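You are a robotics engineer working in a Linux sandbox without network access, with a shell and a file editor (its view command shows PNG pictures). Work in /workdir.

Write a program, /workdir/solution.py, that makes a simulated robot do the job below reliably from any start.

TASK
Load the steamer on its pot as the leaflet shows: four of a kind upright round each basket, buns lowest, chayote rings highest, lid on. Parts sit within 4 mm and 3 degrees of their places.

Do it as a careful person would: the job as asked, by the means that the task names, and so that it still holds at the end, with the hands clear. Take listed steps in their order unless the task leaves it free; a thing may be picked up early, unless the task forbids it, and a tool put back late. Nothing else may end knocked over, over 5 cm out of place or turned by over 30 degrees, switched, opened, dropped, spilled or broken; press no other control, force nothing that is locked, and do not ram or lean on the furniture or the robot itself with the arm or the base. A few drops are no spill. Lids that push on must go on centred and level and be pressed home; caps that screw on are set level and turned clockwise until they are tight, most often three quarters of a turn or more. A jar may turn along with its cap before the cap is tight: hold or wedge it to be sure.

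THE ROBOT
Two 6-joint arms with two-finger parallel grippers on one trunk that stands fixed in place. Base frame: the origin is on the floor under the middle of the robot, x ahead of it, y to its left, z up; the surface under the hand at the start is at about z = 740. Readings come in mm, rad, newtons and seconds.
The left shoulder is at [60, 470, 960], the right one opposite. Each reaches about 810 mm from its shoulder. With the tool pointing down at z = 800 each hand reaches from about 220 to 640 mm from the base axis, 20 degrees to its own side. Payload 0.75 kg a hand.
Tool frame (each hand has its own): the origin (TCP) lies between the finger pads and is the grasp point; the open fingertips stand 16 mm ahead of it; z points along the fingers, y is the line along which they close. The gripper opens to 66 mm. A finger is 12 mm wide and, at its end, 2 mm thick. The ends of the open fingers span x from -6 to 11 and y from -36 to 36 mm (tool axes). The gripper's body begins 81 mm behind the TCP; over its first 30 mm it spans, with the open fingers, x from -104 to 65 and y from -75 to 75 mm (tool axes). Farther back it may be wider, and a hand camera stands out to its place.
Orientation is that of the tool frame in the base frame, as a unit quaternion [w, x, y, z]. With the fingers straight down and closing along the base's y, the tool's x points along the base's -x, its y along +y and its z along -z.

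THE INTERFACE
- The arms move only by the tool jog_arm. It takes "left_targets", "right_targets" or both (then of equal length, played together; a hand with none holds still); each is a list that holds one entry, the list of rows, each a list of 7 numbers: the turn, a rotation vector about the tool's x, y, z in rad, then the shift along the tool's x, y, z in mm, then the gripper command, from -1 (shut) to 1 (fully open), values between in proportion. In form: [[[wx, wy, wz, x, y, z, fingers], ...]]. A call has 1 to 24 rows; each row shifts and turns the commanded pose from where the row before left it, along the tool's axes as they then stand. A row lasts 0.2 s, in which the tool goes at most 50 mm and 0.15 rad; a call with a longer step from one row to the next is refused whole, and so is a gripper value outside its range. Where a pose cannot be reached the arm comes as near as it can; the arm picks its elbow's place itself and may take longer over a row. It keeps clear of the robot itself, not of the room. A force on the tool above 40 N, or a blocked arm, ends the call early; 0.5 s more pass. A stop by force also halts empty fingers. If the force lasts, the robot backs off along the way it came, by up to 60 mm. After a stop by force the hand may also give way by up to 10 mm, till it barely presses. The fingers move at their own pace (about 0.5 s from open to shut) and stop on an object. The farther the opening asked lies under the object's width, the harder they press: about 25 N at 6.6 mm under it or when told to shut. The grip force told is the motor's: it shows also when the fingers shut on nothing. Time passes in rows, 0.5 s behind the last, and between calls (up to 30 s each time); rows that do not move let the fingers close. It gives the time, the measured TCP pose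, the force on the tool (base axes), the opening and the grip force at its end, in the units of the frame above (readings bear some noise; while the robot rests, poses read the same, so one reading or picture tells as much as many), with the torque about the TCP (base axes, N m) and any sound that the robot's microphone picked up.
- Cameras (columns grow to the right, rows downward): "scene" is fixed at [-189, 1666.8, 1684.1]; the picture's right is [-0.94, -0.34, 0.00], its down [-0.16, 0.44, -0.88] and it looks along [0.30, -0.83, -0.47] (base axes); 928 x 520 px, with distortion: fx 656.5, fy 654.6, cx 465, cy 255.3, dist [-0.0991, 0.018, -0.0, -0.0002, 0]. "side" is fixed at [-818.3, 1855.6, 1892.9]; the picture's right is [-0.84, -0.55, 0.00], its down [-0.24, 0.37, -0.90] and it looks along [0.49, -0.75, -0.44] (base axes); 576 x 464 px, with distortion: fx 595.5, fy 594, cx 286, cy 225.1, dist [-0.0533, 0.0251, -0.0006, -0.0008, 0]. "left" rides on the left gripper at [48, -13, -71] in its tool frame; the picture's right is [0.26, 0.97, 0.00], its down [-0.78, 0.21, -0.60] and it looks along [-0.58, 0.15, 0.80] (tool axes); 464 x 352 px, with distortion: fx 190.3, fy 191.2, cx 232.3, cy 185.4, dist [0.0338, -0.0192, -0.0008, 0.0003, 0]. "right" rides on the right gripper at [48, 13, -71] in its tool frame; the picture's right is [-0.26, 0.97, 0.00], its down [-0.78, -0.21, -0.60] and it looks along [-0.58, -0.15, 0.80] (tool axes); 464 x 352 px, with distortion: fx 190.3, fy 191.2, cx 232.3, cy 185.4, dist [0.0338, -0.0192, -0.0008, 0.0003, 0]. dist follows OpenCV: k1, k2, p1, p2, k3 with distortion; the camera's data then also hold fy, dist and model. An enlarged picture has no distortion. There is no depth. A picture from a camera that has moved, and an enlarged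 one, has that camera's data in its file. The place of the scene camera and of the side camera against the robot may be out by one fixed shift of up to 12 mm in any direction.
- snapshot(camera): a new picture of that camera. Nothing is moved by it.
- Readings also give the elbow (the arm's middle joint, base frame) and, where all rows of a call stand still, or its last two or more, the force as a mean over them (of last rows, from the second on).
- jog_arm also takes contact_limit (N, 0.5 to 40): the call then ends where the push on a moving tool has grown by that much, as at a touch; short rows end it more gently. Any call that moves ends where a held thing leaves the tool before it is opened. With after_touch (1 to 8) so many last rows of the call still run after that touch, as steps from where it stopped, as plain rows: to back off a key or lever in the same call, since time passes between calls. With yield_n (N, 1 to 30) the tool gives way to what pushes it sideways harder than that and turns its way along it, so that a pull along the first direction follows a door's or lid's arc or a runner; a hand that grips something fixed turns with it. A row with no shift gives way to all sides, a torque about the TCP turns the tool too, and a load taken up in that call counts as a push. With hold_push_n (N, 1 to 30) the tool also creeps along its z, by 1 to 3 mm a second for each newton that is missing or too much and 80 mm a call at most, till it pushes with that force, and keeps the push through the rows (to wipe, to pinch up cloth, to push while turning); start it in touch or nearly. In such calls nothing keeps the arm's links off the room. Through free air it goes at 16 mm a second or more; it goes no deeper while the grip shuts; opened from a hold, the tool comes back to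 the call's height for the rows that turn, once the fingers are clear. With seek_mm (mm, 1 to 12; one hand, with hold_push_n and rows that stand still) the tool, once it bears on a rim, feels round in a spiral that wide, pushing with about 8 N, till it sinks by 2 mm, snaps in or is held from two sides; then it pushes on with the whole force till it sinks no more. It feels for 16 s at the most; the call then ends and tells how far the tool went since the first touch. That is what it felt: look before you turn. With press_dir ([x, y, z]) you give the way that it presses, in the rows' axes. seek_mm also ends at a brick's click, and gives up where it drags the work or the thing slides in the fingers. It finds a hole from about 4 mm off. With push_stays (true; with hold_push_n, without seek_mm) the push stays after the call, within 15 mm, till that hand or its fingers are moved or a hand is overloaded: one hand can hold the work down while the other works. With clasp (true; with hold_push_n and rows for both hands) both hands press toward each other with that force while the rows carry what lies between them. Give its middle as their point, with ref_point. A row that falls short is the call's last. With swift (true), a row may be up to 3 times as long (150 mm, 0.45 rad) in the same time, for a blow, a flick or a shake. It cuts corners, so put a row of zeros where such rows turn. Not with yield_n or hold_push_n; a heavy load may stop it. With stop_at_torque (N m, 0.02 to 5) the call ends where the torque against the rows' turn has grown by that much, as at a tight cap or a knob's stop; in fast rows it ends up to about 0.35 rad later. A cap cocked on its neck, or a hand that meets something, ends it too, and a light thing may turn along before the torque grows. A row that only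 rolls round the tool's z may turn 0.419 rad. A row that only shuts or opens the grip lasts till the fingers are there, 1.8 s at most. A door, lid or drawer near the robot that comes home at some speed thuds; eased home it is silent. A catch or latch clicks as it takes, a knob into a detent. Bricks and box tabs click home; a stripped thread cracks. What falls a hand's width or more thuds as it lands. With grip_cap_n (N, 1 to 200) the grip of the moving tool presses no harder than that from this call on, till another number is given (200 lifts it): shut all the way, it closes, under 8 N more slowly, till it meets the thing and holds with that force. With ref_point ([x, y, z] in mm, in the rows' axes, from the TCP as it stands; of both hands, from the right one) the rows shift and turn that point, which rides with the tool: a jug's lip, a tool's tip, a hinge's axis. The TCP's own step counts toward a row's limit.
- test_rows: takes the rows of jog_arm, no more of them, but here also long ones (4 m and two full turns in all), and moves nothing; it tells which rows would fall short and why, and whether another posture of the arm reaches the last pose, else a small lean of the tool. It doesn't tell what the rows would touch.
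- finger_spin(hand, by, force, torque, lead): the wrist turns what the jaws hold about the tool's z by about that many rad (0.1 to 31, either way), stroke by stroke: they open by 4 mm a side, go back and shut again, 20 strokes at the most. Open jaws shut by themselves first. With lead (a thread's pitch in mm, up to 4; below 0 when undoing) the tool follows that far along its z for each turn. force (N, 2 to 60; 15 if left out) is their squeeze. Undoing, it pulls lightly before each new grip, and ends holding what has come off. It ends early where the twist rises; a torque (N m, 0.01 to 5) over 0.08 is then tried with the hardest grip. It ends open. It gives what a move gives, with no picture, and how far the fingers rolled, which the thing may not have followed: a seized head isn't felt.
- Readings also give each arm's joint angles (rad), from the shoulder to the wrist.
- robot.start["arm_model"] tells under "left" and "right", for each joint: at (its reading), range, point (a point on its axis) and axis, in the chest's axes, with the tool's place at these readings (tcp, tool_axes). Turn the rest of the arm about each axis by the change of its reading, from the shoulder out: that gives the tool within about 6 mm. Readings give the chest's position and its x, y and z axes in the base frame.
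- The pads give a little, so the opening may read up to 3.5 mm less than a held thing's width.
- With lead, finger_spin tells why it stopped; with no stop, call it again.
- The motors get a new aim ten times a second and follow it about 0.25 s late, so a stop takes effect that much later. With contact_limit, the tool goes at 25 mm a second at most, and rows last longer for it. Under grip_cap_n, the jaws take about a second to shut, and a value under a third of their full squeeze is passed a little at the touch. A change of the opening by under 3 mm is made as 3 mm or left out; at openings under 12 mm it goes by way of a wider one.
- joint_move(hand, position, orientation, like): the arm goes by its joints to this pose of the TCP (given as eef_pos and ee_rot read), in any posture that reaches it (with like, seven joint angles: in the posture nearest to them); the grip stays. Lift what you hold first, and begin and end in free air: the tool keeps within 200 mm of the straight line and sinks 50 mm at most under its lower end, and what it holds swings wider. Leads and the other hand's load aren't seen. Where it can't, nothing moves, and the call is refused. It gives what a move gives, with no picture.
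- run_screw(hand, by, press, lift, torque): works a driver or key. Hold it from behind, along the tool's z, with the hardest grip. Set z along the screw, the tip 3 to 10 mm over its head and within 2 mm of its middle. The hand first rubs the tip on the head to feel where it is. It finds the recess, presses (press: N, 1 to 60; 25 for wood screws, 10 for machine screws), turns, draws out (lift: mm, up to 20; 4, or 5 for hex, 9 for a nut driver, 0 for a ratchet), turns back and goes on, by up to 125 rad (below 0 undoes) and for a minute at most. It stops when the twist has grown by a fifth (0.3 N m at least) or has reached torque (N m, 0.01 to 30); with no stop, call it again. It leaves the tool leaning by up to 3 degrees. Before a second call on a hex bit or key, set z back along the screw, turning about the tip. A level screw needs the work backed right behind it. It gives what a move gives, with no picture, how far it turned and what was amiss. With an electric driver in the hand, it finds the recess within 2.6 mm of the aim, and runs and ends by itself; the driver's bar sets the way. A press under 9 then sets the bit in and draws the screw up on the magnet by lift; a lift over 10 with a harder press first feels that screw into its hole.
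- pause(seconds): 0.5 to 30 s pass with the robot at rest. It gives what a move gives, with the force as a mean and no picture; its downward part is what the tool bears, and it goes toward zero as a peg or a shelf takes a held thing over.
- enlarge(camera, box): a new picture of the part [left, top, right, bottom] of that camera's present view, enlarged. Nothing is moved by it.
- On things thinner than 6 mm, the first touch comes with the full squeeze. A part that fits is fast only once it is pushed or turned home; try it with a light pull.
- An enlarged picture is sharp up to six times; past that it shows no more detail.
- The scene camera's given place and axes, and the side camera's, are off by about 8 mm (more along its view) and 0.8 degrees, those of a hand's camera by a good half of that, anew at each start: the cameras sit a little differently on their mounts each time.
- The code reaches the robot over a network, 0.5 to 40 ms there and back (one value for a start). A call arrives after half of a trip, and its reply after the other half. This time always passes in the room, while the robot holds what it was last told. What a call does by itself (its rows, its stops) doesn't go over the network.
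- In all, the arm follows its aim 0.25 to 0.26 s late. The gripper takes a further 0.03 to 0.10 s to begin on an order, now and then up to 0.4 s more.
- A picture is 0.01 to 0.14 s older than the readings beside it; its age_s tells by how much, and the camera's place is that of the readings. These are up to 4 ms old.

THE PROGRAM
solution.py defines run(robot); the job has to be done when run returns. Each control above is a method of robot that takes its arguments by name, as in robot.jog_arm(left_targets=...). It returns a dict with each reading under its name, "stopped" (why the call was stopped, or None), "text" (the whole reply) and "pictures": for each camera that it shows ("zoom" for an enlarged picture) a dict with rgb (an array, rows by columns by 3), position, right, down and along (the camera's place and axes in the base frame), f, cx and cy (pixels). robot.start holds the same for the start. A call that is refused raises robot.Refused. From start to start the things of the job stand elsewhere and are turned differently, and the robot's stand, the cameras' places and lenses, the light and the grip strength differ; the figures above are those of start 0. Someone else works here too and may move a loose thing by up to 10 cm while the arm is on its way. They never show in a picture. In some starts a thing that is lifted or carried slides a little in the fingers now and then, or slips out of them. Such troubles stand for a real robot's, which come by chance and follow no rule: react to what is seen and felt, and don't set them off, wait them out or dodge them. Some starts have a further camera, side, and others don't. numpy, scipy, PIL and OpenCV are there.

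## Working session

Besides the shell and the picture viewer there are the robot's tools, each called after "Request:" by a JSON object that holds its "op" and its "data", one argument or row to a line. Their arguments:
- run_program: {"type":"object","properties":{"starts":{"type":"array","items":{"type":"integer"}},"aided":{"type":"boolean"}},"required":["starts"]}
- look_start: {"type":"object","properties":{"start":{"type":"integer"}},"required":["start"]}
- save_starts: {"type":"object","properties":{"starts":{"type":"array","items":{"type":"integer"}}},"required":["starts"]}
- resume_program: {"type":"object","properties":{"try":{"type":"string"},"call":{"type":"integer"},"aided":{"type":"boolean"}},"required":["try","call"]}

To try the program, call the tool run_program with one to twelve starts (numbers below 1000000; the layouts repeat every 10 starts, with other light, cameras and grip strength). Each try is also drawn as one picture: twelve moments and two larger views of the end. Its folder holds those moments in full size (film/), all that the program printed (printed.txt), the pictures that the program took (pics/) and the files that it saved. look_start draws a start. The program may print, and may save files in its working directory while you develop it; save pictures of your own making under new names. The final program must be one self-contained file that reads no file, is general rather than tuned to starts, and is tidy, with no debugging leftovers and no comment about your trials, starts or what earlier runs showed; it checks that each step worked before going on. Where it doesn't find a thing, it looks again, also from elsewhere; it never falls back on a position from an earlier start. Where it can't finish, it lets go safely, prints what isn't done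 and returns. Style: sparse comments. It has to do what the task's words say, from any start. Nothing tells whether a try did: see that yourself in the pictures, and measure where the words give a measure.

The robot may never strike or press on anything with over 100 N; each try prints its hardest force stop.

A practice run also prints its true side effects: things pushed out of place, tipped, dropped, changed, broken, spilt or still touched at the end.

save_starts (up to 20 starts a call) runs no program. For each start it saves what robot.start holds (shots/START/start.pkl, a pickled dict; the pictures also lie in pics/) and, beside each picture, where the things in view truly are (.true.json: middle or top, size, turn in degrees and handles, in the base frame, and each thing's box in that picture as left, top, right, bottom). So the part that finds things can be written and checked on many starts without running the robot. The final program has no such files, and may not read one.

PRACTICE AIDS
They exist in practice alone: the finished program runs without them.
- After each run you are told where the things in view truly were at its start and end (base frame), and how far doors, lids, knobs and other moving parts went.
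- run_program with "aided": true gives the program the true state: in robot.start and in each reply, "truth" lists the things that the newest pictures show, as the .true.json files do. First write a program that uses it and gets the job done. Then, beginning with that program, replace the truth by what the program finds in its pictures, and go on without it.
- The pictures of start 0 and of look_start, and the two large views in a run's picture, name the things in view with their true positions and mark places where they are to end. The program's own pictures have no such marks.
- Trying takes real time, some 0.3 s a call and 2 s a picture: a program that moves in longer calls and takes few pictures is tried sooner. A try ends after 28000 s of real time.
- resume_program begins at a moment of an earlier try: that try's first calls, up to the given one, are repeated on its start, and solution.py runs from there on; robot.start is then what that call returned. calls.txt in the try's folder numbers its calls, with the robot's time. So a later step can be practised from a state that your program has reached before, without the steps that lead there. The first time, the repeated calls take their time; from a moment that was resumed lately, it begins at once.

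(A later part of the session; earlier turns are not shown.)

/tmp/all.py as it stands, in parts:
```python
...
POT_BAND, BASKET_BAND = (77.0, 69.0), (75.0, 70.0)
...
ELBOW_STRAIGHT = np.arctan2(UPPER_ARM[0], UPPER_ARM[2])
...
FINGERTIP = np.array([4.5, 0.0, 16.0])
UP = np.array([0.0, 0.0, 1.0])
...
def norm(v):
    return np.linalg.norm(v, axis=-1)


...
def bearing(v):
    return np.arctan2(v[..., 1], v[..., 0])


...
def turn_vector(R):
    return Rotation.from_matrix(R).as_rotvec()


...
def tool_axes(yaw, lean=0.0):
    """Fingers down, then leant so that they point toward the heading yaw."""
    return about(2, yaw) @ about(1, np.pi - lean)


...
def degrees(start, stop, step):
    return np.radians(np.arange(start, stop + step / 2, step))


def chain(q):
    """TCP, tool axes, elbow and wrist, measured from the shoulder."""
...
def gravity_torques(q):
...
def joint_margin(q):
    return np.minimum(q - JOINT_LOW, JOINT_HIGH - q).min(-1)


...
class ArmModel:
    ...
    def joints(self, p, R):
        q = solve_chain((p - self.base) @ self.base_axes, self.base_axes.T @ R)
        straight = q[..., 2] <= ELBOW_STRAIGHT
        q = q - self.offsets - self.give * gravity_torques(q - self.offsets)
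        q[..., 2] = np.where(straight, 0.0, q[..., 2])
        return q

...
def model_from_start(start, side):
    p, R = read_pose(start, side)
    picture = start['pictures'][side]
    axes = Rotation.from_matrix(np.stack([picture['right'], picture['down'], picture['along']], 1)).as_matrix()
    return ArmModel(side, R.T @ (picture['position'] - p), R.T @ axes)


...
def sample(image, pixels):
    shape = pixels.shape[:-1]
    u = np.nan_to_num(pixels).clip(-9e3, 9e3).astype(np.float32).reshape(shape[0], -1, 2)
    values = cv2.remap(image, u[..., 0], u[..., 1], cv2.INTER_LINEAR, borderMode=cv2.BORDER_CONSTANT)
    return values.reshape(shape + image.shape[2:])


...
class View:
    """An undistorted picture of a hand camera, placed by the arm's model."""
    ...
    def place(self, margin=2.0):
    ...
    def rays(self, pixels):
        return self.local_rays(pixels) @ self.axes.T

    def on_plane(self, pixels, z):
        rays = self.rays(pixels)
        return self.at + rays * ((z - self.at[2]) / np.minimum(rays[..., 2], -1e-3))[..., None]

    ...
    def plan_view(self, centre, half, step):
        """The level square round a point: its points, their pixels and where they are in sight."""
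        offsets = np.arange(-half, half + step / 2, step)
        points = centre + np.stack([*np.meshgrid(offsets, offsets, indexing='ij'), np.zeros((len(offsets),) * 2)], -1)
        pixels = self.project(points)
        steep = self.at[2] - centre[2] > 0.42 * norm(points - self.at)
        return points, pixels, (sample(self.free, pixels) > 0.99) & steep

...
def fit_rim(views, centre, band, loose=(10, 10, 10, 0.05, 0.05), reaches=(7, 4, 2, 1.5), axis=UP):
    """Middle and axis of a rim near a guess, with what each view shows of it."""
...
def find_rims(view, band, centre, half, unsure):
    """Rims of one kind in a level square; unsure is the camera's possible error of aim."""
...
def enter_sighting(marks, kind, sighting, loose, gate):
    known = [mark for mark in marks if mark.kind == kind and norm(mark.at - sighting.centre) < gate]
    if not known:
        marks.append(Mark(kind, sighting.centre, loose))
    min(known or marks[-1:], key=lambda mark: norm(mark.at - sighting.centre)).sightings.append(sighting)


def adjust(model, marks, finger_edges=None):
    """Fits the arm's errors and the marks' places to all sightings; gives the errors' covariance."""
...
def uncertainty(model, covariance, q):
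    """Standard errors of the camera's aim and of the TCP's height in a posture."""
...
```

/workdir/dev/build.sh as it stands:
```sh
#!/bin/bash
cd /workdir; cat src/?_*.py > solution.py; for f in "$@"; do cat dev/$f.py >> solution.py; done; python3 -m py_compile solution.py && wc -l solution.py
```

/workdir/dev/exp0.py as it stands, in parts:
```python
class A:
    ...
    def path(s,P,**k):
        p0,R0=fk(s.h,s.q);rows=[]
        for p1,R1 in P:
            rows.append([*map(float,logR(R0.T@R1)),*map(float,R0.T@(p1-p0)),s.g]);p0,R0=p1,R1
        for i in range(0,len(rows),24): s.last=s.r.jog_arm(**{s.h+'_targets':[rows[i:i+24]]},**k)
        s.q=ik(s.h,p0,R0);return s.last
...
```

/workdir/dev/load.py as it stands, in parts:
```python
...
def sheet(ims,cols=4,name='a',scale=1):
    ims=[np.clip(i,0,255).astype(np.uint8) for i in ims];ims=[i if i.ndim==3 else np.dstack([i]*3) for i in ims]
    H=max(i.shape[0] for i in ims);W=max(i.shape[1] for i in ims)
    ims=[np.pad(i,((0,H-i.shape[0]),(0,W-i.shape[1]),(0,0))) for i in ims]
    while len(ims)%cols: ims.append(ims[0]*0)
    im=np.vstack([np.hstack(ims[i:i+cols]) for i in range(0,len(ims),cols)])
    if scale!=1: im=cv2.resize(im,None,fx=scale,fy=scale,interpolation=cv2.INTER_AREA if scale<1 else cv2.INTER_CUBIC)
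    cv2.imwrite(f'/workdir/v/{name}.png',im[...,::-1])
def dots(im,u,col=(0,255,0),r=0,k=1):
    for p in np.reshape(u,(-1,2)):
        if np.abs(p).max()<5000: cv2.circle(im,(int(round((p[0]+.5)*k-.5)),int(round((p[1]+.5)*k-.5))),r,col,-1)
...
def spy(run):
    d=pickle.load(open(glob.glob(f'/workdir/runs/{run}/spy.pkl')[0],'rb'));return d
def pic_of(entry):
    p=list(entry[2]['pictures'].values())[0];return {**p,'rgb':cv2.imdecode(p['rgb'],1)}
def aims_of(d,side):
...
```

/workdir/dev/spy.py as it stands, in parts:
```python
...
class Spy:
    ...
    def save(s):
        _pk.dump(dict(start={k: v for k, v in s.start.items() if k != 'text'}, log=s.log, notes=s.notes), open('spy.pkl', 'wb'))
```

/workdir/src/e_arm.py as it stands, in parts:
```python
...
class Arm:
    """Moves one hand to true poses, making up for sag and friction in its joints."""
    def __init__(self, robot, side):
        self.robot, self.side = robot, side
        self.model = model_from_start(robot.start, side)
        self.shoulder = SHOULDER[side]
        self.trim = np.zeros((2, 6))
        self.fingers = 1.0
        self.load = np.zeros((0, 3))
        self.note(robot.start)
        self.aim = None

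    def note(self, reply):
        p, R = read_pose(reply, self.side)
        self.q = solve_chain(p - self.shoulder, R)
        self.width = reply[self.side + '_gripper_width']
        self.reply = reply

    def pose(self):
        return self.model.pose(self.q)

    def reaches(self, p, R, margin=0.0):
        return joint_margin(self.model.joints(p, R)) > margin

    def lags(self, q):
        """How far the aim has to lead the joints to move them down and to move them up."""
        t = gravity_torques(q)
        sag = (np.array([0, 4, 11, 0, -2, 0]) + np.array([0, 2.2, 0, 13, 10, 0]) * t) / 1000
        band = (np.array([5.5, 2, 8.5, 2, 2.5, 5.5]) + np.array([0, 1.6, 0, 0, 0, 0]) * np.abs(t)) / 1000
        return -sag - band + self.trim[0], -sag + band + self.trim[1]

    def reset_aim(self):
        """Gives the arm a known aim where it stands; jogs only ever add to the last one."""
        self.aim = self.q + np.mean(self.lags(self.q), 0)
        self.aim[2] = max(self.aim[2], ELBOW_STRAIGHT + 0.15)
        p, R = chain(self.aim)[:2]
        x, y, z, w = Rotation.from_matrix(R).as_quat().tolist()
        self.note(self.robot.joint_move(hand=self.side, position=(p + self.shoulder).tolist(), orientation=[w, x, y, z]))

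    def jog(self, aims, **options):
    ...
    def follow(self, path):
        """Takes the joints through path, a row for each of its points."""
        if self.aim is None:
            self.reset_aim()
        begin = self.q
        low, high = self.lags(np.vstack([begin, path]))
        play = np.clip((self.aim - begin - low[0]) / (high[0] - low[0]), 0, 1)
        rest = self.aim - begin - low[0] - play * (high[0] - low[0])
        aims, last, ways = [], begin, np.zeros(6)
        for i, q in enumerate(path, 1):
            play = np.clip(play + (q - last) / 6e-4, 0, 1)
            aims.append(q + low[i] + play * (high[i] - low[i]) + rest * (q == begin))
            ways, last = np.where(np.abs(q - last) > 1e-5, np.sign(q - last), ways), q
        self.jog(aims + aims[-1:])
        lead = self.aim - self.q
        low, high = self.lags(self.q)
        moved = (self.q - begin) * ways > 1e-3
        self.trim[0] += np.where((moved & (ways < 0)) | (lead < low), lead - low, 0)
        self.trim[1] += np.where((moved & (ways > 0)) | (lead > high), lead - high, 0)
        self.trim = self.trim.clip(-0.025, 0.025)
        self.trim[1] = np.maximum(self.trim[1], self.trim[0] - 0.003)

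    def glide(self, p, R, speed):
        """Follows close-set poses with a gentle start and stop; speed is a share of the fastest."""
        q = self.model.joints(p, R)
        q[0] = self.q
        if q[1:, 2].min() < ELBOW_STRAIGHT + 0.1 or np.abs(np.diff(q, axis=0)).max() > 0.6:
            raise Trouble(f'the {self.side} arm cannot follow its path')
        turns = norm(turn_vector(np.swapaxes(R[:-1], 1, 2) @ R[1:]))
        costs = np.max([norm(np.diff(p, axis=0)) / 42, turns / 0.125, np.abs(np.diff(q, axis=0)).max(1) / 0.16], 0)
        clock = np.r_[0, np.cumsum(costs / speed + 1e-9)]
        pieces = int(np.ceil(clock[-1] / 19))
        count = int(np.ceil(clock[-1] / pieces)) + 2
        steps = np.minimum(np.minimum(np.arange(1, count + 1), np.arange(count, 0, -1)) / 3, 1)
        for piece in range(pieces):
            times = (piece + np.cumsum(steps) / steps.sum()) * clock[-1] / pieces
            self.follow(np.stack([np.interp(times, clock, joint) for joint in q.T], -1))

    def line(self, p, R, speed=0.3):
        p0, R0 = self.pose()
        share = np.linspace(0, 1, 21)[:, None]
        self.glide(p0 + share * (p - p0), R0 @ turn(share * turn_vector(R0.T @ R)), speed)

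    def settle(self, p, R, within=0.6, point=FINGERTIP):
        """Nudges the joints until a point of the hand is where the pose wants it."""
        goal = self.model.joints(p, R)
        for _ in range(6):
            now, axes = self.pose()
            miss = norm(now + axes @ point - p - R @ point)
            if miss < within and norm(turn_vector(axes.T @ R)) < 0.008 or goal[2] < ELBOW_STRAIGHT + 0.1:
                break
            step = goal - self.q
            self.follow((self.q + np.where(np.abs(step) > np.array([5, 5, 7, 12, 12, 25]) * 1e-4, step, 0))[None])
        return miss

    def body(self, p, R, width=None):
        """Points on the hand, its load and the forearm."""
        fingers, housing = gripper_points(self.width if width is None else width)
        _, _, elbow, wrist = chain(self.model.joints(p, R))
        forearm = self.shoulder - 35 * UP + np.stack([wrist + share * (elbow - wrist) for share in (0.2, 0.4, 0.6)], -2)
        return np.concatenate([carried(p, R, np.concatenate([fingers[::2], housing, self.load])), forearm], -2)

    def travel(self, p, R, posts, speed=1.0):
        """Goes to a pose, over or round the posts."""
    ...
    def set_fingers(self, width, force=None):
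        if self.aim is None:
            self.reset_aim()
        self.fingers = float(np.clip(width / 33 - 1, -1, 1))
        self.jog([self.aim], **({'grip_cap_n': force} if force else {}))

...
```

```bash
cd /workdir; cat > /tmp/t4.py <<'EOF'
exec(open('/workdir/dev/load.py').read())
np.set_printoptions(precision=1,suppress=True,linewidth=220,formatter={'float':lambda x:'%.0f'%x})
SG={'left':np.array([-1,1,1,-1,1,-1.]),'right':np.ones(6)}
J=lambda r,h:np.array(r[h+'_joint angles'])[[0,1,3,4,5,6]]*SG[h]
d=spy('010_start10');O={o[0]:o for o in aims_of(d,'left')};N=d['notes']+[('end',len(d['log']))]
for (t,a),(_,b) in zip(N,N[1:]):
    idx=[n for n in range(a,b) if n in O]
    Q=np.array([J(O[n][3],'left') for n in idx])*1e3;A=np.array([O[n][1][-1] for n in idx])*1e3;P=np.array([O[n][3]['left_eef_pos'] for n in idx])
    print(t)
    if t[:5]=='stair':
        j=int(t[5]);print(' aim ',A[:,j]-A[0,j]);print(' q   ',Q[:,j]-A[0,j]);print(' others sd',Q.std(0))
    elif t in('zero','pause'): print((A-Q).T)
    else: print((A-Q)[1::2][:8].T, np.round(P[1::2][:6].std(0),1).tolist())
EOF
python3 /tmp/t4.py
```

```text
zero
[[4 4 4 4 4 4]
 [9 9 9 9 9 9]
 [-59 -59 -59 -59 -59 -59]
 [-2 -2 -2 -2 -2 -2]
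 [19 19 19 19 19 19]
 [5 5 5 5 5 5]]
pause
[[4 4 4]
 [9 9 9]
 [-59 -59 -59]
 [-2 -2 -2]
 [19 19 19]
 [5 5 5]]
stair1
 aim  [0 4 8 12 16 20 24 28 32 36 40 36 32 28 24 20 16 12 8 4 0 -4 -8 -12 -16 -12 -8 -4]
 q    [-13 -3 4 15 24 30 32 34 34 39 50 64 65 65 60 60 53 50 48 37 30 29 20 18 15 15 17 17]
 others sd [1 21 19 1 12 2]
stair2
 aim  [0 4 8 12 16 20 24 28 32 36 40 36 32 28 24 20 16 12 8 4 0 -4 -8 -12 -16 -12 -8 -4]
 q    [26 15 26 27 43 43 59 59 62 66 62 62 71 69 74 50 46 38 40 31 31 36 27 36 43 43 40 40]
 others sd [1 3 16 2 7 1]
stair4
 aim  [0 4 8 12 16 20 24 28 32 36 40 36 32 28 24 20 16 12 8 4 0 -4 -8 -12 -16 -12 -8 -4]
 q    [-18 -8 -6 -2 1 3 10 22 20 29 22 25 20 27 20 20 -1 1 -1 3 8 -9 -2 -16 -9 -23 -16 -20]
 others sd [0 0 9 2 15 1]
ramp
[[-5 -8 -8 -8 -3 -10]
 [-10 -1 -1 7 18 16]
 [-21 -35 -37 -47 -56 -56]
 [-7 0 -2 -2 -7 1]
 [-0 9 4 16 21 21]
 [0 -2 -4 -9 -2 -9]] [0.4, 1.0, 2.7]
dither
[[-1 -5 -6 1 -5 -3 -1 1]
 [-14 -12 -3 -3 -15 -22 -21 -5]
 [-10 -44 -59 -33 -30 -33 -30 -28]
 [-4 -2 0 -5 -4 1 1 -4]
 [-7 12 26 2 7 7 2 2]
 [0 2 -2 2 2 0 0 3]] [0.9, 1.0, 4.9]
zero
[[0 0 0 0 0 0]
 [-32 -32 -32 -32 -32 -32]
 [-2 -2 -2 -2 -2 -2]
 [-6 -6 -6 -6 -6 -6]
 [-8 -8 -8 -8 -8 -8]
 [13 13 13 13 13 13]]
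pause
[[0 0 0]
 [-32 -32 -32]
 [-2 -2 -2]
 [-6 -6 -6]
 [-8 -8 -8]
 [13 13 13]]
stair1
 aim  [0 4 8 12 16 20 24 28 32 36 40 36 32 28 24 20 16 12 8 4 0 -4 -8 -12 -16 -12 -8 -4]
 q    [28 28 28 28 28 28 28 28 35 37 44 44 44 44 44 44 44 44 39 35 30 23 19 18 11 11 11 11]
 others sd [1 11 2 2 3 3]
stair2
 aim  [0 4 8 12 16 20 24 28 32 36 40 36 32 28 24 20 16 12 8 4 0 -4 -8 -12 -16 -12 -8 -4]
 q    [19 19 24 28 28 31 31 40 42 47 50 52 52 52 52 49 45 36 35 28 28 14 14 12 8 7 7 8]
 others sd [1 0 15 2 3 1]
stair4
 aim  [0 4 8 12 16 20 24 28 32 36 40 36 32 28 24 20 16 12 8 4 0 -4 -8 -12 -16 -12 -8 -4]
 q    [0 7 7 16 18 16 23 23 32 32 39 39 37 32 21 21 23 16 16 9 4 2 -1 -1 -17 -5 -5 -5]
 others sd [0 0 1 2 15 2]
ramp
[[-5 -7 -3 -7 -5 -5]
 [-8 -8 -4 -4 -2 -8]
 [-9 -4 -5 -4 -12 -4]
 [-3 -1 -1 -1 -5 -3]
 [-6 -6 -4 -1 4 -8]
 [1 -1 6 -1 6 4]] [0.7, 0.6, 1.1]
dither
[[-2 0 -2 0 -2 -2 -3 -2]
 [-15 -23 -13 -18 -16 -11 -16 -9]
 [-9 -7 -18 -23 -12 -32 -4 -16]
 [2 4 -3 -5 0 -1 2 -1]
 [-6 -13 -3 -4 1 6 -8 -1]
 [4 1 6 9 4 -1 3 -1]] [1.5, 1.2, 2.1]
```

```bash
cd /workdir; cat > /tmp/t5.py <<'EOF'
exec(open('/workdir/dev/load.py').read())
np.set_printoptions(precision=1,suppress=True,linewidth=220)
SG={'left':np.array([-1,1,1,-1,1,-1.]),'right':np.ones(6)}
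J=lambda r,h:np.array(r[h+'_joint angles'])[[0,1,3,4,5,6]]*SG[h]
D=[]
for g,run in enumerate(['009_start10','009_start11','009_start3','009_start6']):
  d=spy(run)
  for hh,h in enumerate(('left','right')):
    O=aims_of(d,h)
    for i in range(1,len(O)):
        n,A,q,r=O[i];q=J(r,h);q0=J(O[i-1][3],h)
        if len(A)<4: continue
        D.append((2*g+hh,q,A[-1]-q,q-q0,A[-1]-A[-4] ,len(A)))
G,Q,Ld,dQ,dA,N=[np.array(x) for x in zip(*D)];T=gravity_torques(Q);b=Q[:,2]-ELBOW_STRAIGHT;print(len(G))
for j in range(6):
    ok=(np.abs(dQ[:,j])>.02)&(np.sign(dQ[:,j])==np.sign(dA[:,j]))&(b>.75);s=np.sign(dQ[:,j])
    X=np.c_[np.ones(len(G)),T[:,j],s,s*np.abs(T[:,j])]
    if j in(0,5):X=X[:,[0,2]]
    w=np.linalg.lstsq(X[ok],Ld[ok,j]*1e3,rcond=None)[0];e=Ld[:,j]*1e3-X@w
    print(j,ok.sum(),w,'sd %.1f'%e[ok].std(),'per arm mean',np.array([e[ok&(G==g)].mean() for g in range(8)]),'band',np.array([(e*s)[ok&(G==g)].mean() for g in range(8)]))
    ok=(np.abs(dQ[:,j])>.02)&(np.sign(dQ[:,j])==np.sign(dA[:,j]))
    if j in(1,2,4): print('    by bend',[(lo,'%.0f/%.0f'%(e[m].mean(),e[m].std())) for lo,hi in((.2,.4),(.4,.5),(.5,.6),(.6,.75),(.75,1),(1,1.4),(1.4,3)) for m in [ok&(b>lo)&(b<hi)] if m.sum()>2])
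    ok=ok&(b>.75);v=np.abs(dA[:,j]);print('    by end speed',[(lo,'%.1f/%.1f'%((e*s)[m].mean(),e[m].std())) for lo,hi in((0,.005),(.005,.015),(.015,.04),(.04,1)) for m in [ok&(v>lo)&(v<hi)] if m.sum()>2])
EOF
python3 /tmp/t5.py
```

```text
473
0 172 [-0.5  5.2] sd 3.9 per arm mean [-3.4  0.4  2.8  1.1 -0.8  0.   0.4  0.2] band [ 0.8 -1.4  0.9 -1.5  0.3 -0.7  0.7  0.4]
    by end speed [(0, '-3.1/5.5'), (0.005, '0.2/3.3'), (0.015, '0.0/4.3'), (0.04, '0.3/3.5')]
1 192 [-0.9 -2.8  3.7  1.3] sd 3.2 per arm mean [-0.3  1.3 -2.3  0.5  1.5 -0.  -0.  -0.6] band [-0.8 -0.6  1.2 -0.2 -0.1  0.4  0.3  0. ]
    by bend [(0.2, '2/7'), (0.4, '1/7'), (0.5, '3/6'), (0.6, '-0/5'), (0.75, '0/3'), (1, '-0/3'), (1.4, '-0/3')]
    by end speed [(0, '-2.2/3.1'), (0.005, '-0.2/2.7'), (0.015, '0.3/3.1'), (0.04, '0.4/3.6')]
2 206 [ 0.5 -3.3  8.1  0. ] sd 4.6 per arm mean [ 2.1 -0.1  1.9  0.  -2.5 -0.8 -2.3  1.1] band [ 0.5  0.2  2.4 -0.8 -0.8 -0.9 -2.   1. ]
    by bend [(0.2, '-4/15'), (0.4, '-4/13'), (0.5, '-4/11'), (0.6, '1/9'), (0.75, '-1/6'), (1, '-0/5'), (1.4, '0/3')]
    by end speed [(0, '-1.5/3.1'), (0.005, '0.1/4.7'), (0.015, '-0.1/3.8'), (0.04, '0.4/5.6')]
3 135 [ -0.5 -10.3   1.5   6.5] sd 5.1 per arm mean [-0.  -0.6 -2.8  0.   1.5  1.8 -0.7  0.9] band [ 1.7 -2.2 -1.9  2.2 -0.6 -0.6 -0.7  1.7]
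    by end speed [(0, '0.1/2.3'), (0.005, '-0.4/5.3'), (0.015, '-2.1/5.0'), (0.04, '1.0/5.2')]
4 182 [ 0.2 -6.8  0.8  7.4] sd 4.2 per arm mean [-2.3  0.1  0.8 -0.7  1.9  1.8  0.7 -1.1] band [ 0.9  0.9 -0.2  1.3 -2.4 -1.  -1.   0.8]
    by bend [(0.2, '1/8'), (0.4, '2/8'), (0.5, '2/6'), (0.6, '-1/6'), (0.75, '-0/4'), (1, '0/4'), (1.4, '0/4')]
    by end speed [(0, '0.5/2.6'), (0.005, '0.1/4.7'), (0.015, '-0.2/4.7'), (0.04, '0.0/3.9')]
5 202 [-0.8  5.4] sd 6.6 per arm mean [-3.9  1.3  2.8  2.2 -2.  -0.  -1.3  1.4] band [ 0.2 -1.6  1.1 -1.2  2.2 -1.9  0.4 -0. ]
    by end speed [(0, '-3.8/4.2'), (0.005, '-2.2/5.1'), (0.015, '0.2/7.2'), (0.04, '0.5/6.7')]
```

```bash
cd /workdir; cat > /tmp/t6.py <<'EOF'
exec(open('/workdir/dev/load.py').read())
np.set_printoptions(precision=1,suppress=True,linewidth=250,formatter={'float':lambda x:'%.0f'%x})
SG={'left':np.array([-1,1,1,-1,1,-1.]),'right':np.ones(6)}
J=lambda r,h:np.array(r[h+'_joint angles'])[[0,1,3,4,5,6]]*SG[h]
for run,h in(('009_start10','left'),('009_start11','left'),('009_start3','right')):
    O=aims_of(spy(run),h);out=[]
    for i in range(1,len(O)):
        n,A,q,r=O[i];q=J(r,h);q0=J(O[i-1][3],h)
        if len(A)<6 or (np.abs(q-q0)<.012).sum()>1: continue
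        s=np.sign(q-q0);t=gravity_torques(q)
        lead=(np.array([0,-1,0,0,0,0])+np.array([0,-2.8,-3.3,-10,-7,0])*t+s*(np.array([5.2,3.7,8.1,2,2,5.4])+np.array([0,1.3,0,0,0,0])*np.abs(t)))/1e3
        p,R,_,w=chain(q+lead);pa,Ra,_,wa=chain(A[-1])
        out.append(np.r_[n,(p-pa)*10,turn_vector(R@Ra.T)*1e3])
    print(run,h);print(np.array(out).T)
EOF
python3 /tmp/t6.py
```

```text
009_start10 left
[[3 5 7 9 10 12 14 16 17 19 20 22 23 25 27 29 31 33 35 36 38 39 41 42 44 47 49 50 61 62 71 89 98 107 116 117 118 125 134 143 148]
 [3 -4 9 1 0 -12 13 -2 12 21 6 15 7 -3 -9 18 9 10 6 18 7 -2 -31 4 14 -3 -4 -12 5 4 10 14 19 17 15 4 7 15 9 19 15]
 [-2 -2 -6 -12 11 36 7 -0 7 14 16 2 6 10 -1 3 -2 19 10 30 10 9 47 4 30 7 21 -8 2 13 24 17 11 1 7 5 12 6 12 12 16]
 [-0 -6 10 4 54 -32 -5 7 -2 -1 -13 -3 20 18 12 31 -3 10 3 14 9 -39 -34 24 43 -0 1 12 -7 -2 -2 6 12 10 1 6 2 3 5 -5 20]
 [5 -2 -6 -3 -5 10 3 4 0 2 1 1 2 1 -2 -1 0 5 4 3 4 9 11 -0 10 -0 0 1 3 0 4 -3 -2 -1 1 7 1 3 -3 -2 5]
 [-1 -0 3 -4 -4 14 1 -1 -3 -2 4 2 -5 -1 0 -3 4 -1 1 -3 3 12 16 5 -4 2 2 -5 3 -3 1 1 -6 -2 -7 2 -1 -7 -2 -1 -3]
 [2 -2 -1 -2 -1 1 2 -1 -5 -4 0 -5 -1 -5 -3 -4 -2 3 1 -1 2 -11 -3 7 -1 -4 -2 -4 1 -4 -3 -4 1 -0 5 -0 -2 -2 0 -2 -4]]
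009_start11 left
[[3 5 6 8 10 12 13 15 17 18 20 22 23 25 27 29 31 33 35 36 38 39 41 43 45 46 47 49 60 61 69 78 79 86 95 96 104 113 114 122 131 140 149]
 [-24 6 4 5 -0 22 -2 22 5 2 5 4 -5 -2 -6 2 8 -15 8 -2 3 3 5 15 -12 3 13 5 -8 -21 -2 0 -4 10 0 -16 9 -5 -32 -10 -4 -16 8]
 [20 11 3 -0 -7 -7 2 -16 -4 -21 7 -3 -10 -11 -2 -18 -18 -9 -17 -3 -12 -13 -13 -6 -11 -29 -15 -20 -17 -28 6 -16 -38 -8 -12 -38 -13 -27 -39 -8 -24 -15 -2]
 [-51 -3 -10 -2 133 5 0 17 0 -0 -22 3 7 -4 2 -8 -3 -1 4 -5 8 5 5 1 -23 11 25 5 -8 11 -1 39 6 7 -13 13 -5 -14 9 1 6 -3 8]
 [8 4 7 1 -4 0 0 -2 1 2 4 3 -1 -1 2 -5 -7 -5 -2 0 -1 -4 -0 1 -3 -3 -5 -3 3 -3 -0 -6 2 3 6 4 2 4 2 0 -4 2 -0]
 [8 -3 -4 -1 -25 -7 0 -4 -1 -5 -1 -6 -1 -1 -5 -1 -3 -1 -3 -3 -3 -5 -3 -3 3 0 -10 -0 1 -2 -0 -4 -3 -2 0 -4 -3 -3 -6 -3 -4 -5 1]
 [-3 1 2 3 3 -3 -6 -4 -3 -4 2 -4 -6 2 2 2 -4 1 -5 -2 -1 -2 1 -0 -4 -2 -3 4 -1 -7 -2 1 -1 -4 0 -4 -1 -0 -9 -3 -5 -6 -1]]
009_start3 right
[[1 145 147 149 151 153 155 157 159 161 163 165 167 170 172 174 176 177 179 181 182 184 185 187 188 199 200 208 218 226 236 244 245 246 253 262 272 280 289]
 [-9 -28 -2 8 -6 -13 5 5 16 19 7 -12 21 -13 10 -25 -16 34 1 -6 5 16 12 -4 -6 -22 -37 -19 7 8 -4 -14 -5 25 -6 -4 30 -9 -9]
 [-7 8 9 5 -5 10 7 5 -2 6 3 1 -19 0 -15 18 -20 10 2 -3 -5 -5 21 16 8 12 22 -11 -1 -8 5 7 9 -18 10 11 -26 5 1]
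 [-1 24 13 9 -29 -17 -12 8 9 18 -7 -1 5 -38 8 15 -63 -22 1 3 -1 14 14 -10 -13 2 -2 -0 -30 13 -8 -7 7 -5 -2 217 -2 5 -7]
 [1 4 4 3 -5 0 -2 -2 1 0 1 -0 2 -5 -1 4 -9 7 -4 -1 2 -1 2 3 -0 1 -1 1 -2 1 -2 -1 -3 -3 1 22 -7 -1 -2]
 [-4 -3 -3 -5 1 6 -0 -1 -7 -2 -7 -0 -5 12 -3 -3 8 -8 -3 -4 0 -3 -4 1 4 -2 2 -1 -1 0 -3 0 1 0 -1 -22 -0 -1 3]
 [-2 6 4 1 6 6 1 -1 1 1 3 -1 -3 3 -3 3 -3 -0 9 1 -7 1 -2 2 2 5 4 1 -3 -1 -3 2 2 -7 -2 1 -2 2 -3]]
```

```bash
cd /workdir; python3 - <<'EOF'
s=open('src/e_arm.py').read()
s=s.replace("        self.trim = np.zeros((2, 6))\n","")
a=s.index("    def note(self, reply):");b=s.index("    def pose(self):")
s=s[:a]+'''    def note(self, reply):
        signs = np.array([-1, 1, 1, -1, 1, -1]) if self.side == 'left' else 1
        q = np.array(reply[self.side + '_joint angles'])[[0, 1, 3, 4, 5, 6]] * signs
        p = chain(q)[0]
        slopes = (chain(q + 1e-4 * np.eye(6))[0] - p).T / 1e-4
        miss = reply[self.side + '_eef_pos'] - self.shoulder - p
        self.q = q + slopes.T @ np.linalg.solve(slopes @ slopes.T + 200 ** 2 * np.eye(3), miss)
        self.width = reply[self.side + '_gripper_width']
        self.reply = reply

'''+s[b:]
a=s.index("        sag = (np.array");b=s.index("    def reset_aim")
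s=s[:a]+'''        sag = (np.array([0, 1, 0, 0, 0, 0]) + np.array([0, 2.8, 3.2, 11, 8, 0]) * t) / 1000
        band = (np.array([5, 3.2, 7.5, 2, 2, 5]) + np.array([0, 1.3, 0, 0, 0, 0]) * np.abs(t)) / 1000
        return -sag - band, -sag + band

'''+s[b:]
a=s.index("        begin = self.q\n");b=s.index("    def glide")
s=s[:a]+'''        low, high = self.lags(np.vstack([self.q, path]))
        play = np.clip((self.aim - self.q - low[0]) / (high[0] - low[0]), 0, 1)
        aims = []
        for i, step in enumerate(np.diff(np.vstack([self.q, path]), axis=0), 1):
            play = np.clip(play + step / 0.005, 0, 1)
            aims.append(path[i - 1] + low[i] + play * (high[i] - low[i]))
        self.jog(aims + aims[-1:])

'''+s[b:]
a=s.index("    def settle");b=s.index("    def body")
s=s[:a]+'''    def settle(self, goal, point, within=(1.0, 1.2), law='A', gain=0.7):
        """Nudges elbow and wrist until a point of the hand is at the goal."""
        out = []
        for _ in range(8):
            p, R = self.model.pose(self.q + np.vstack([np.zeros(6), 1e-4 * np.eye(6)]))
            places = p + R @ point
            miss = goal - places[0]
            out.append(miss)
            if norm(miss[:2]) < within[0] and abs(miss[2]) < within[1]:
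                break
            slopes = (places[1:] - places[0]).T / 1e-4
            step = np.zeros(6)
            if law == 'B':
                step = self.model.joints(p[0] + gain * miss, R[0]) - self.q
            else:
                if abs(miss[2]) < 0.7 * within[1]:
                    step[3:5] = np.linalg.lstsq(slopes[:2, 3:5], gain * miss[:2], rcond=None)[0]
                else:
                    step[2:5] = np.linalg.lstsq(slopes[:, 2:5], gain * miss, rcond=None)[0]
                low, high = self.lags(self.q)
                lead = self.aim - self.q
                step += (0.6 if law == 'A' else 0.0) * np.where(step > 0, np.maximum(high - lead, 0), np.minimum(low - lead, 0)) * (np.abs(step) > 1e-3)
            self.jog([self.aim + step / 2, self.aim + step])
        return np.array(out)

'''+s[b:]
open('src/e_arm.py','w').write(s)
EOF
cat > dev/exp2.py <<'EOF'

def run(robot):
    robot = Spy(robot)
    try: go(robot)
    finally: robot.save()

def go(robot):
    a = Arm(robot, 'left'); posts = []; rng = np.random.default_rng(int(robot.start['left_eef_pos'][0]))
    pot = np.array([480, 60, 810.])
    for k in range(36):
        while 1:
            yaw = bearing(pot - a.shoulder) + rng.uniform(-1, 1); R = tool_axes(yaw, rng.uniform(0, .6)); p = pot + [*rng.uniform(-50, 50, 2), rng.uniform(50, 130)]
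            q = a.model.joints(p + 50 * UP, R)
            if joint_margin(q) > 0 and q[2] < (.65 if k % 2 else 1.2) and a.reaches(p, R): break
        a.travel(p + 50 * UP, R, posts); out = [a.pose()[0] - p - 50 * UP]
        a.line(p + 15 * UP, R); out.append(a.pose()[0] - p - 15 * UP)
        a.line(p, R, .15); out.append(a.pose()[0] - p)
        law = 'ABC'[k % 3]
        m = a.settle(p + R @ FINGERTIP, FINGERTIP, law=law)
        p0, R0 = a.pose(); a.set_fingers(40 if k % 2 else 50); g = a.pose()[0] - p0
        robot.notes.append((law, a.q[2], out, m, g, norm(turn_vector(R0.T @ R))))
EOF
dev/build.sh spy exp2; head -c 700 runs/010_start10/calls.txt
```

```text
732 solution.py
1 0.8 s joint_move
2 3.5 s jog_arm
3 4.2 s jog_arm
4 4.9 s jog_arm
5 5.6 s jog_arm
6 6.3 s jog_arm
7 7.0 s jog_arm
8 7.7 s jog_arm
9 9.2 s pause
10 10.7 s pause
11 12.2 s pause
12 12.9 s jog_arm
13 13.8 s jog_arm
14 14.5 s jog_arm
15 15.2 s jog_arm
16 15.9 s jog_arm
17 16.6 s jog_arm
18 17.3 s jog_arm
19 18.0 s jog_arm
20 18.9 s jog_arm
21 19.7 s jog_arm
22 20.5 s jog_arm
23 21.2 s jog_arm
24 21.9 s jog_arm
25 22.6 s jog_arm
26 23.3 s jog_arm
27 24.0 s jog_arm
28 24.8 s jog_arm
29 25.5 s jog_arm
30 26.2 s jog_arm
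31 26.9 s jog_arm
32 27.6 s jog_arm
33 28.3 s jog_arm
34 29.0 s jog_arm
35 29.7 s jog_arm
36 30.5 s jog_arm
37 31.2 s jog_arm
38 31.9 s jog_arm
39 32.6 s jog_arm
40 33.3 s jog_arm
4
```

Request:
{"op": "run_program", "data": {
  "starts": [0,1]
}}

```text
start 0: the program ran to its end; ended at 335 s after 230 calls; force stops 0; side effects: none; picture: runs/011_start0/film.png
truly, at the start (base frame, mm): small steamer pot middle [466.0, 77.0, 775.0], turned -11.0 degrees; small bamboo basket middle [334.0, 336.0, 778.0], turned -91.0 degrees; white bun middle [497.0, -170.0, 765.0], turned -8.0 degrees; white bun middle [281.0, -222.0, 765.0], turned 173.0 degrees; white bun middle [612.0, -219.0, 755.0], turned 43.0 degrees; white bun middle [439.0, -378.0, 765.0], turned 111.0 degrees; small bamboo basket middle [500.0, 333.0, 778.0], turned -66.0 degrees; yellow pork dumpling middle [570.0, -282.0, 766.0], turned 102.0 degrees; yellow pork dumpling middle [488.0, -292.0, 766.0], turned 87.0 degrees; yellow pork dumpling middle [351.0, -378.0, 766.0], turned 96.0 degrees; yellow pork dumpling middle [536.0, -364.0, 766.0], turned -62.0 degrees; small bamboo basket middle [336.0, 502.0, 778.0], turned -41.0 degrees; stuffed chayote ring middle [464.0, -73.0, 763.0], turned 30.0 degrees; stuffed chayote ring middle [284.0, -98.0, 763.0], turned -69.0 degrees; stuffed chayote ring middle [343.0, -181.0, 763.0], turned -39.0 degrees; stuffed chayote ring middle [278.0, -407.0, 758.0], turned 35.0 degrees
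truly, at the end (base frame, mm): small steamer pot middle [466.0, 77.0, 775.0], turned -11.0 degrees; small bamboo basket middle [334.0, 336.0, 778.0], turned -91.0 degrees; white bun middle [497.0, -170.0, 765.0], turned -8.0 degrees; white bun middle [281.0, -222.0, 765.0], turned 173.0 degrees; white bun middle [612.0, -219.0, 755.0], turned 43.0 degrees; white bun middle [439.0, -378.0, 765.0], turned 111.0 degrees; small bamboo basket middle [500.0, 333.0, 778.0], turned -66.0 degrees; yellow pork dumpling middle [570.0, -282.0, 766.0], turned 102.0 degrees; yellow pork dumpling middle [488.0, -292.0, 766.0], turned 87.0 degrees; yellow pork dumpling middle [351.0, -378.0, 766.0], turned 96.0 degrees; yellow pork dumpling middle [536.0, -364.0, 766.0], turned -62.0 degrees; small bamboo basket middle [336.0, 502.0, 778.0], turned -41.0 degrees; stuffed chayote ring middle [464.0, -73.0, 763.0], turned 30.0 degrees; stuffed chayote ring middle [284.0, -98.0, 763.0], turned -69.0 degrees; stuffed chayote ring middle [343.0, -181.0, 763.0], turned -39.0 degrees; stuffed chayote ring middle [278.0, -407.0, 758.0], turned 35.0 degrees

start 1: the program ran to its end; ended at 361 s after 263 calls; force stops 0; side effects: none; picture: runs/011_start1/film.png
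truly, at the start (base frame, mm): small steamer pot middle [481.0, 23.0, 775.0], turned -91.0 degrees; small bamboo basket middle [341.0, 272.0, 778.0], turned -95.0 degrees; white bun middle [286.0, -293.0, 765.0], turned 163.0 degrees; white bun middle [329.0, -111.0, 765.0], turned -103.0 degrees; white bun middle [367.0, -305.0, 765.0], turned -165.0 degrees; white bun middle [374.0, -429.0, 765.0], turned 20.0 degrees; small bamboo basket middle [506.0, 259.0, 778.0], turned -70.0 degrees; yellow pork dumpling middle [580.0, -348.0, 766.0], turned 34.0 degrees; yellow pork dumpling middle [447.0, -401.0, 766.0], turned 78.0 degrees; yellow pork dumpling middle [566.0, -262.0, 766.0], turned -92.0 degrees; yellow pork dumpling middle [512.0, -226.0, 766.0], turned -78.0 degrees; small bamboo basket middle [354.0, 438.0, 778.0], turned -45.0 degrees; stuffed chayote ring middle [417.0, -163.0, 763.0], turned -110.0 degrees; stuffed chayote ring middle [342.0, -367.0, 763.0], turned 104.0 degrees; stuffed chayote ring middle [260.0, -379.0, 759.0], turned 135.0 degrees; stuffed chayote ring middle [558.0, -148.0, 763.0], turned 55.0 degrees
truly, at the end (base frame, mm): small steamer pot middle [481.0, 23.0, 775.0], turned -91.0 degrees; small bamboo basket middle [341.0, 272.0, 778.0], turned -95.0 degrees; white bun middle [286.0, -293.0, 765.0], turned 163.0 degrees; white bun middle [329.0, -111.0, 765.0], turned -103.0 degrees; white bun middle [367.0, -305.0, 765.0], turned -165.0 degrees; white bun middle [374.0, -429.0, 765.0], turned 20.0 degrees; small bamboo basket middle [506.0, 259.0, 778.0], turned -70.0 degrees; yellow pork dumpling middle [580.0, -348.0, 766.0], turned 34.0 degrees; yellow pork dumpling middle [447.0, -401.0, 766.0], turned 78.0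 degrees; yellow pork dumpling middle [566.0, -262.0, 766.0], turned -92.0 degrees; yellow pork dumpling middle [512.0, -226.0, 766.0], turned -78.0 degrees; small bamboo basket middle [354.0, 438.0, 778.0], turned -45.0 degrees; stuffed chayote ring middle [417.0, -163.0, 763.0], turned -110.0 degrees; stuffed chayote ring middle [342.0, -367.0, 763.0], turned 104.0 degrees; stuffed chayote ring middle [260.0, -379.0, 759.0], turned 135.0 degrees; stuffed chayote ring middle [558.0, -148.0, 763.0], turned 55.0 degrees
```

```bash
cd /workdir; cat > /tmp/t4.py <<'EOF'
exec(open('/workdir/dev/load.py').read())
np.set_printoptions(precision=1,suppress=True,linewidth=220)
N=spy('011_start0')['notes']+spy('011_start1')['notes']
O=np.array([n[2] for n in N]);print('mean',O.mean(0),'sd',O.std(0),'min',O.min(0),sep='\n')
for law in 'ABC':
    M=[n for n in N if n[0]==law];print(law,[len(n[3])-1 for n in M],'tilt',np.degrees([n[5] for n in M]).mean().round(2))
    for n in M[:5]: print('   xy',norm(n[3][:,:2]),'z',n[3][:,2])
g=np.array([n[4] for n in N]);print('grip shift',g.std(0),np.sort(norm(g))[::6],norm(g).max())
EOF
python3 /tmp/t4.py
```

```text
mean
[[ 0.2 -0.3 -0.1]
 [ 0.5 -0.  -1. ]
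 [ 0.4 -0.4 -0.1]]
sd
[[0.7 0.8 1.4]
 [1.  1.  2.5]
 [0.8 0.8 1.7]]
min
[[-1.1 -2.7 -3.4]
 [-1.6 -1.9 -8.5]
 [-1.5 -2.3 -5.9]]
A [4, 1, 5, 7, 0, 0, 5, 5, 7, 0, 0, 0, 3, 2, 6, 3, 1, 1, 2, 4, 5, 4, 0, 0] tilt 0.35
   xy [1.2 0.9 2.2 1.6 0.9] z [-1.2  2.7  2.4  0.7  0.1]
   xy [0.8 0.6] z [ 1.4 -0.6]
   xy [1.6 0.1 1.2 0.2 1.9 0.7] z [-1.7  1.7  1.9 -1.2 -1.5 -0.7]
   xy [1.4 1.  1.8 0.3 0.2 1.3 0.7 1.5] z [ 5.9 -2.1 -4.1  3.9 -4.9 -5.2  2.6 -4.3]
   xy [0.9] z [0.7]
B [7, 0, 2, 3, 1, 1, 7, 1, 1, 3, 0, 0, 0, 4, 1, 7, 7, 5, 7, 0, 1, 5, 3, 7] tilt 0.43
   xy [1.9 1.3 1.6 1.6 1.3 1.3 1.6 1.1] z [ 0.2  3.8  3.9 -0.1 -0.2 -0.6 -0.8  3.7]
   xy [0.6] z [-0.3]
   xy [1.6 1.1 0.6] z [-0.3  0.2  0.3]
   xy [1.1 1.6 1.9 0.9] z [1.6 1.9 2.4 0.6]
   xy [2.  0.8] z [-0.6  0.9]
C [4, 1, 1, 0, 1, 1, 7, 0, 1, 0, 1, 4, 0, 7, 1, 0, 3, 0, 4, 6, 0, 4, 2, 7] tilt 0.42
   xy [0.5 0.2 0.7 2.  0.9] z [ 1.4  2.5  2.6  1.7 -0.7]
   xy [1.8 1. ] z [-0.4  0.8]
   xy [1.7 0.6] z [ 1.7 -0.3]
   xy [0.9] z [0.4]
   xy [1.5 0.2] z [-0.2  0.9]
grip shift [0.7 0.9 1.3] [0.  0.1 0.3 0.5 0.8 0.9 1.1 1.2 1.4 2.  2.3 2.8] 6.036285151974179
```

```bash
cd /workdir; python3 - <<'EOF'
s=open('src/e_arm.py').read()
a=s.index("    def settle");b=s.index("    def body")
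s=s[:a]+'''    def settle(self, goal, point, across=1.2, below=1.5, above=1.5, tries=8):
        """Nudges elbow and wrist, which stick least, until a point of the hand is at the goal."""
        for attempt in range(tries + 1):
            p, R = self.model.pose(self.q + np.vstack([np.zeros(6), 1e-4 * np.eye(6)]))
            places = p + R @ point
            miss, slack = goal - places[0], 1 + 0.06 * attempt
            if norm(miss[:2]) < across * slack and -above * slack < miss[2] < below * slack or attempt == tries:
                return miss
            slopes = (places[1:] - places[0]).T / 1e-4
            step = np.zeros(6)
            if -0.7 * above < miss[2] < 0.7 * below:
                step[3:5] = np.linalg.lstsq(slopes[:2, 3:5], 0.7 * miss[:2], rcond=0.05)[0]
            else:
                step[2:5] = np.linalg.lstsq(slopes[:, 2:5], 0.7 * miss, rcond=0.05)[0]
            low, high = self.lags(self.q)
            lead = self.aim - self.q
            step += 0.5 * np.where(step > 0, np.maximum(high - lead, 0), np.minimum(low - lead, 0)) * (np.abs(step) > 1e-3)
            step[:2] = (np.clip(lead, 0.75 * low + 0.25 * high, 0.25 * low + 0.75 * high) - lead)[:2]
            self.jog([self.aim + step / 2, self.aim + step])

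'''+s[b:]
open('src/e_arm.py','w').write(s)
EOF
cat > /tmp/t7.py <<'EOF'
exec(open('/workdir/dev/load.py').read())
SC=np.r_[1,1,1,[1000]*12,1,1,1,[1000]*3]
def views(d,h,m,tag='view'): return [View(m,pic_of(d['log'][n[2]]),66 if tag=='view' else n[3]) for n in d['notes'] if n[0]==tag and n[1]==h]
def cal(d,h,idx=None,fe=None,verbose=True):
    m=model_from_start(d['start'],h);marks=[];cov=np.eye(21);V=views(d,h,m);T=d['start']['truth']
    if idx is not None: V=[V[i] for i in idx]
    for rnd in range(2):
      for k in marks: k.sightings=[]
      for i,v in enumerate(V):
        uns=min(2*uncertainty(m,cov,v.q)[0],.08);v.place(2+30*uns)
        for band,z,nm in((POT_BAND,810,'pot'),(BASKET_BAND,806,'basket')):
            for g in find_rims(v,band,np.array([450,250,z]),450,uns):
                if min(norm(g.centre[:2]-t['centre'][:2]) for t in T if nm in t['name'])<70: enter_sighting(marks,nm,g,(100,100,.01),70)
        if marks and i<6 and rnd==0: cov,med=adjust(m,marks,fe)
      for k in marks:
        t=min((t for t in T if k.kind in t['name']),key=lambda t:norm(k.at[:2]-t['centre'][:2]));k.at[:2]=t['centre'][:2];k.loose=(.3,.3,.01)
      for _ in range(2): cov,med=adjust(m,marks,fe)
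    for v in V: v.place()
    if verbose: print(h,'med %.2f'%med,[(k.kind[0],len(k.sightings)) for k in marks],'\n  e',np.round(m.errors*m.SPREAD*SC,1))
    return m,marks,V
if __name__=='__main__':
  ims=[];C={}
  for s in (10,11,3,6):
    d=spy(f'009_start{s}')
    for h in('left','right'):
        m,marks,V=C[s,h]=cal(d,h)
        for k in marks:
            f=[fit_rim([g.view],k.at,POT_BAND if k.kind=='pot' else BASKET_BAND,(10,10,10,1e-4,1e-4),(3,2,1.5)) for g in k.sightings];e=np.array([x[0]-k.at for x in f if x]);print('    ',k.kind,np.median(e,0),np.median(np.abs(e),0)*1.5,'%.2f'%np.mean([g.share for g in k.sightings]))
        if h=='right':
            k=[k for k in marks if k.kind=='pot'][0]
            for g in k.sightings[1:8:3]:
                P,px,seen=g.view.plan_view(k.at,115,.6);im=sample(g.view.rgb,px).astype(np.uint8).copy();w=g.view.on_plane(g.rays[:,:2]*g.view.focal+g.view.middle,810);dots(im,((w-P[0,0])/.6)[:,1::-1],r=1);ims.append(im)
  pickle.dump(C,open('/tmp/C.pkl','wb'));sheet(ims,4,scale=.8)
EOF
python3 /tmp/t7.py
```

```text
left med 0.75 [('p', 11), ('b', 9), ('b', 11), ('b', 7)] 
  e [14.2  0.5  0.6  1.9 -6.9 -1.3  6.9 10.8 -5.1 64.1 30.1 -0.2 -1.3  5.1 -3.1 -3.8  2.8 -2.3 -2.5 -6.5  0.2]
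     pot [0.21 0.04 0.56] [1.87 0.99 1.11] 0.95
     basket [-0.06 -0.13 -0.25] [0.81 0.68 1.21] 0.89
     basket [-0.3   0.55 -0.69] [0.69 1.03 1.03] 0.91
     basket [0.   0.06 0.25] [0.29 0.72 1.39] 0.89
right med 0.34 [('p', 7), ('b', 3), ('b', 1), ('b', 1)] 
  e [ -1.4  -5.4  -2.1  -1.5  -0.6 -11.6   3.   -3.2  46.  -10.9 -38.7  -0.6  -0.9   0.4   1.8   3.6  -1.2  -2.7   2.1  -5.4  -0.4]
     pot [-0.07  0.13 -0.1 ] [0.46 0.41 0.23] 0.93
     basket [ 4.81  2.63 -3.05] [7.22 3.95 4.57] 0.83
     basket [-0.02 -0.81  0.72] [0.02 1.22 1.09] 0.94
     basket [-0.59  7.75 -6.09] [ 0.89 11.63  9.14] 0.87
left med 0.47 [('p', 12), ('b', 9), ('b', 12), ('b', 7)] 
  e [  3.2  -2.7  -0.2   5.2   4.5 -16.2   3.1  -5.5  51.6  25.2  44.   -0.2  -0.7  -4.8  -3.5   4.6   3.6  -2.   -4.2   2.9   0.1]
     pot [0.15 0.08 0.31] [0.45 0.49 0.83] 0.92
     basket [ 0.73 -0.24 -1.21] [1.1  0.89 1.82] 0.92
     basket [ 0.1  -0.2  -0.88] [1.07 0.65 1.33] 0.91
     basket [ 0.03  0.26 -0.43] [0.96 0.39 0.65] 0.91
right med 0.16 [('p', 10), ('b', 2)] 
  e [ -0.6   0.2  -0.5  -0.2   6.4   9.7  -3.5   0.6 -27.9   0.5 -66.2  -0.2  -1.4   1.1   1.9  -0.6  -4.6  -2.4   1.3  -3.6  -0.5]
     pot [-0.    0.01 -0.01] [0.07 0.15 0.25] 0.94
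     basket [ 1.4   1.94 -1.37] [2.09 2.91 2.05] 0.96
left med 0.45 [('p', 14), ('b', 13), ('b', 13), ('b', 7)] 
  e [ -6.4   1.5  -1.9   0.7   4.6  17.8  -4.5  -2.8 -49.8 -27.1 -51.4  -0.4   0.1  -3.7  -2.8  -0.4   8.6  -1.1  -0.5  -2.9  -1.8]
     pot [-0.15  0.13  0.26] [0.4  0.47 0.57] 0.93
     basket [ 0.43 -0.21 -1.03] [0.99 0.74 1.54] 0.90
     basket [ 0.1  -0.07 -0.9 ] [0.57 0.38 1.35] 0.95
     basket [ 0.69  0.77 -0.74] [1.12 1.34 1.1 ] 0.93
right med 0.23 [('p', 10), ('b', 2)] 
  e [  7.4  -1.7  -1.4  -3.   -1.    5.   -1.5  -2.   -4.4  36.9 -20.9   0.2  -0.9  -0.2   0.4   0.4   2.7  -0.8  -3.3  -5.4  -0.6]
     pot [-0.07 -0.09 -0.04] [0.31 0.23 0.14] 0.92
     basket [ 0.21  0.34 -0.29] [0.61 0.88 0.53] 0.99
left med 0.36 [('p', 12), ('b', 10), ('b', 11), ('b', 7)] 
  e [ -6.7   2.7   0.5  -1.1  -3.1  18.5   1.9   6.4 -60.  -38.5  24.3  -0.   -0.8  -1.7  -3.5   1.1  -4.   -3.    2.6  10.2   0.7]
     pot [ 0.11 -0.    0.02] [0.45 0.44 0.5 ] 0.93
     basket [ 0.44 -0.11 -0.54] [0.78 0.82 0.81] 0.89
     basket [ 0.41 -0.19 -0.55] [0.64 0.44 0.83] 0.95
     basket [ 0.07  0.07 -0.34] [0.24 0.24 0.51] 0.98
right med 0.28 [('p', 11), ('b', 3), ('b', 1)] 
  e [ 4.2 -3.4  0.9 -0.2  3.1  3.5 -6.4  6.1  1.7  1.5 56.6 -0.3  1.2  2.1  2.  -0.8 -0.9 -0.5 -0.4 -4.4  0.9]
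     pot [ 0.01  0.05 -0.1 ] [0.14 0.34 0.35] 0.90
     basket [-0.16  0.77 -0.85] [2.23 1.16 1.33] 0.86
     basket [ 1.06  2.36 -1.34] [1.59 3.54 2.01] 0.92
```

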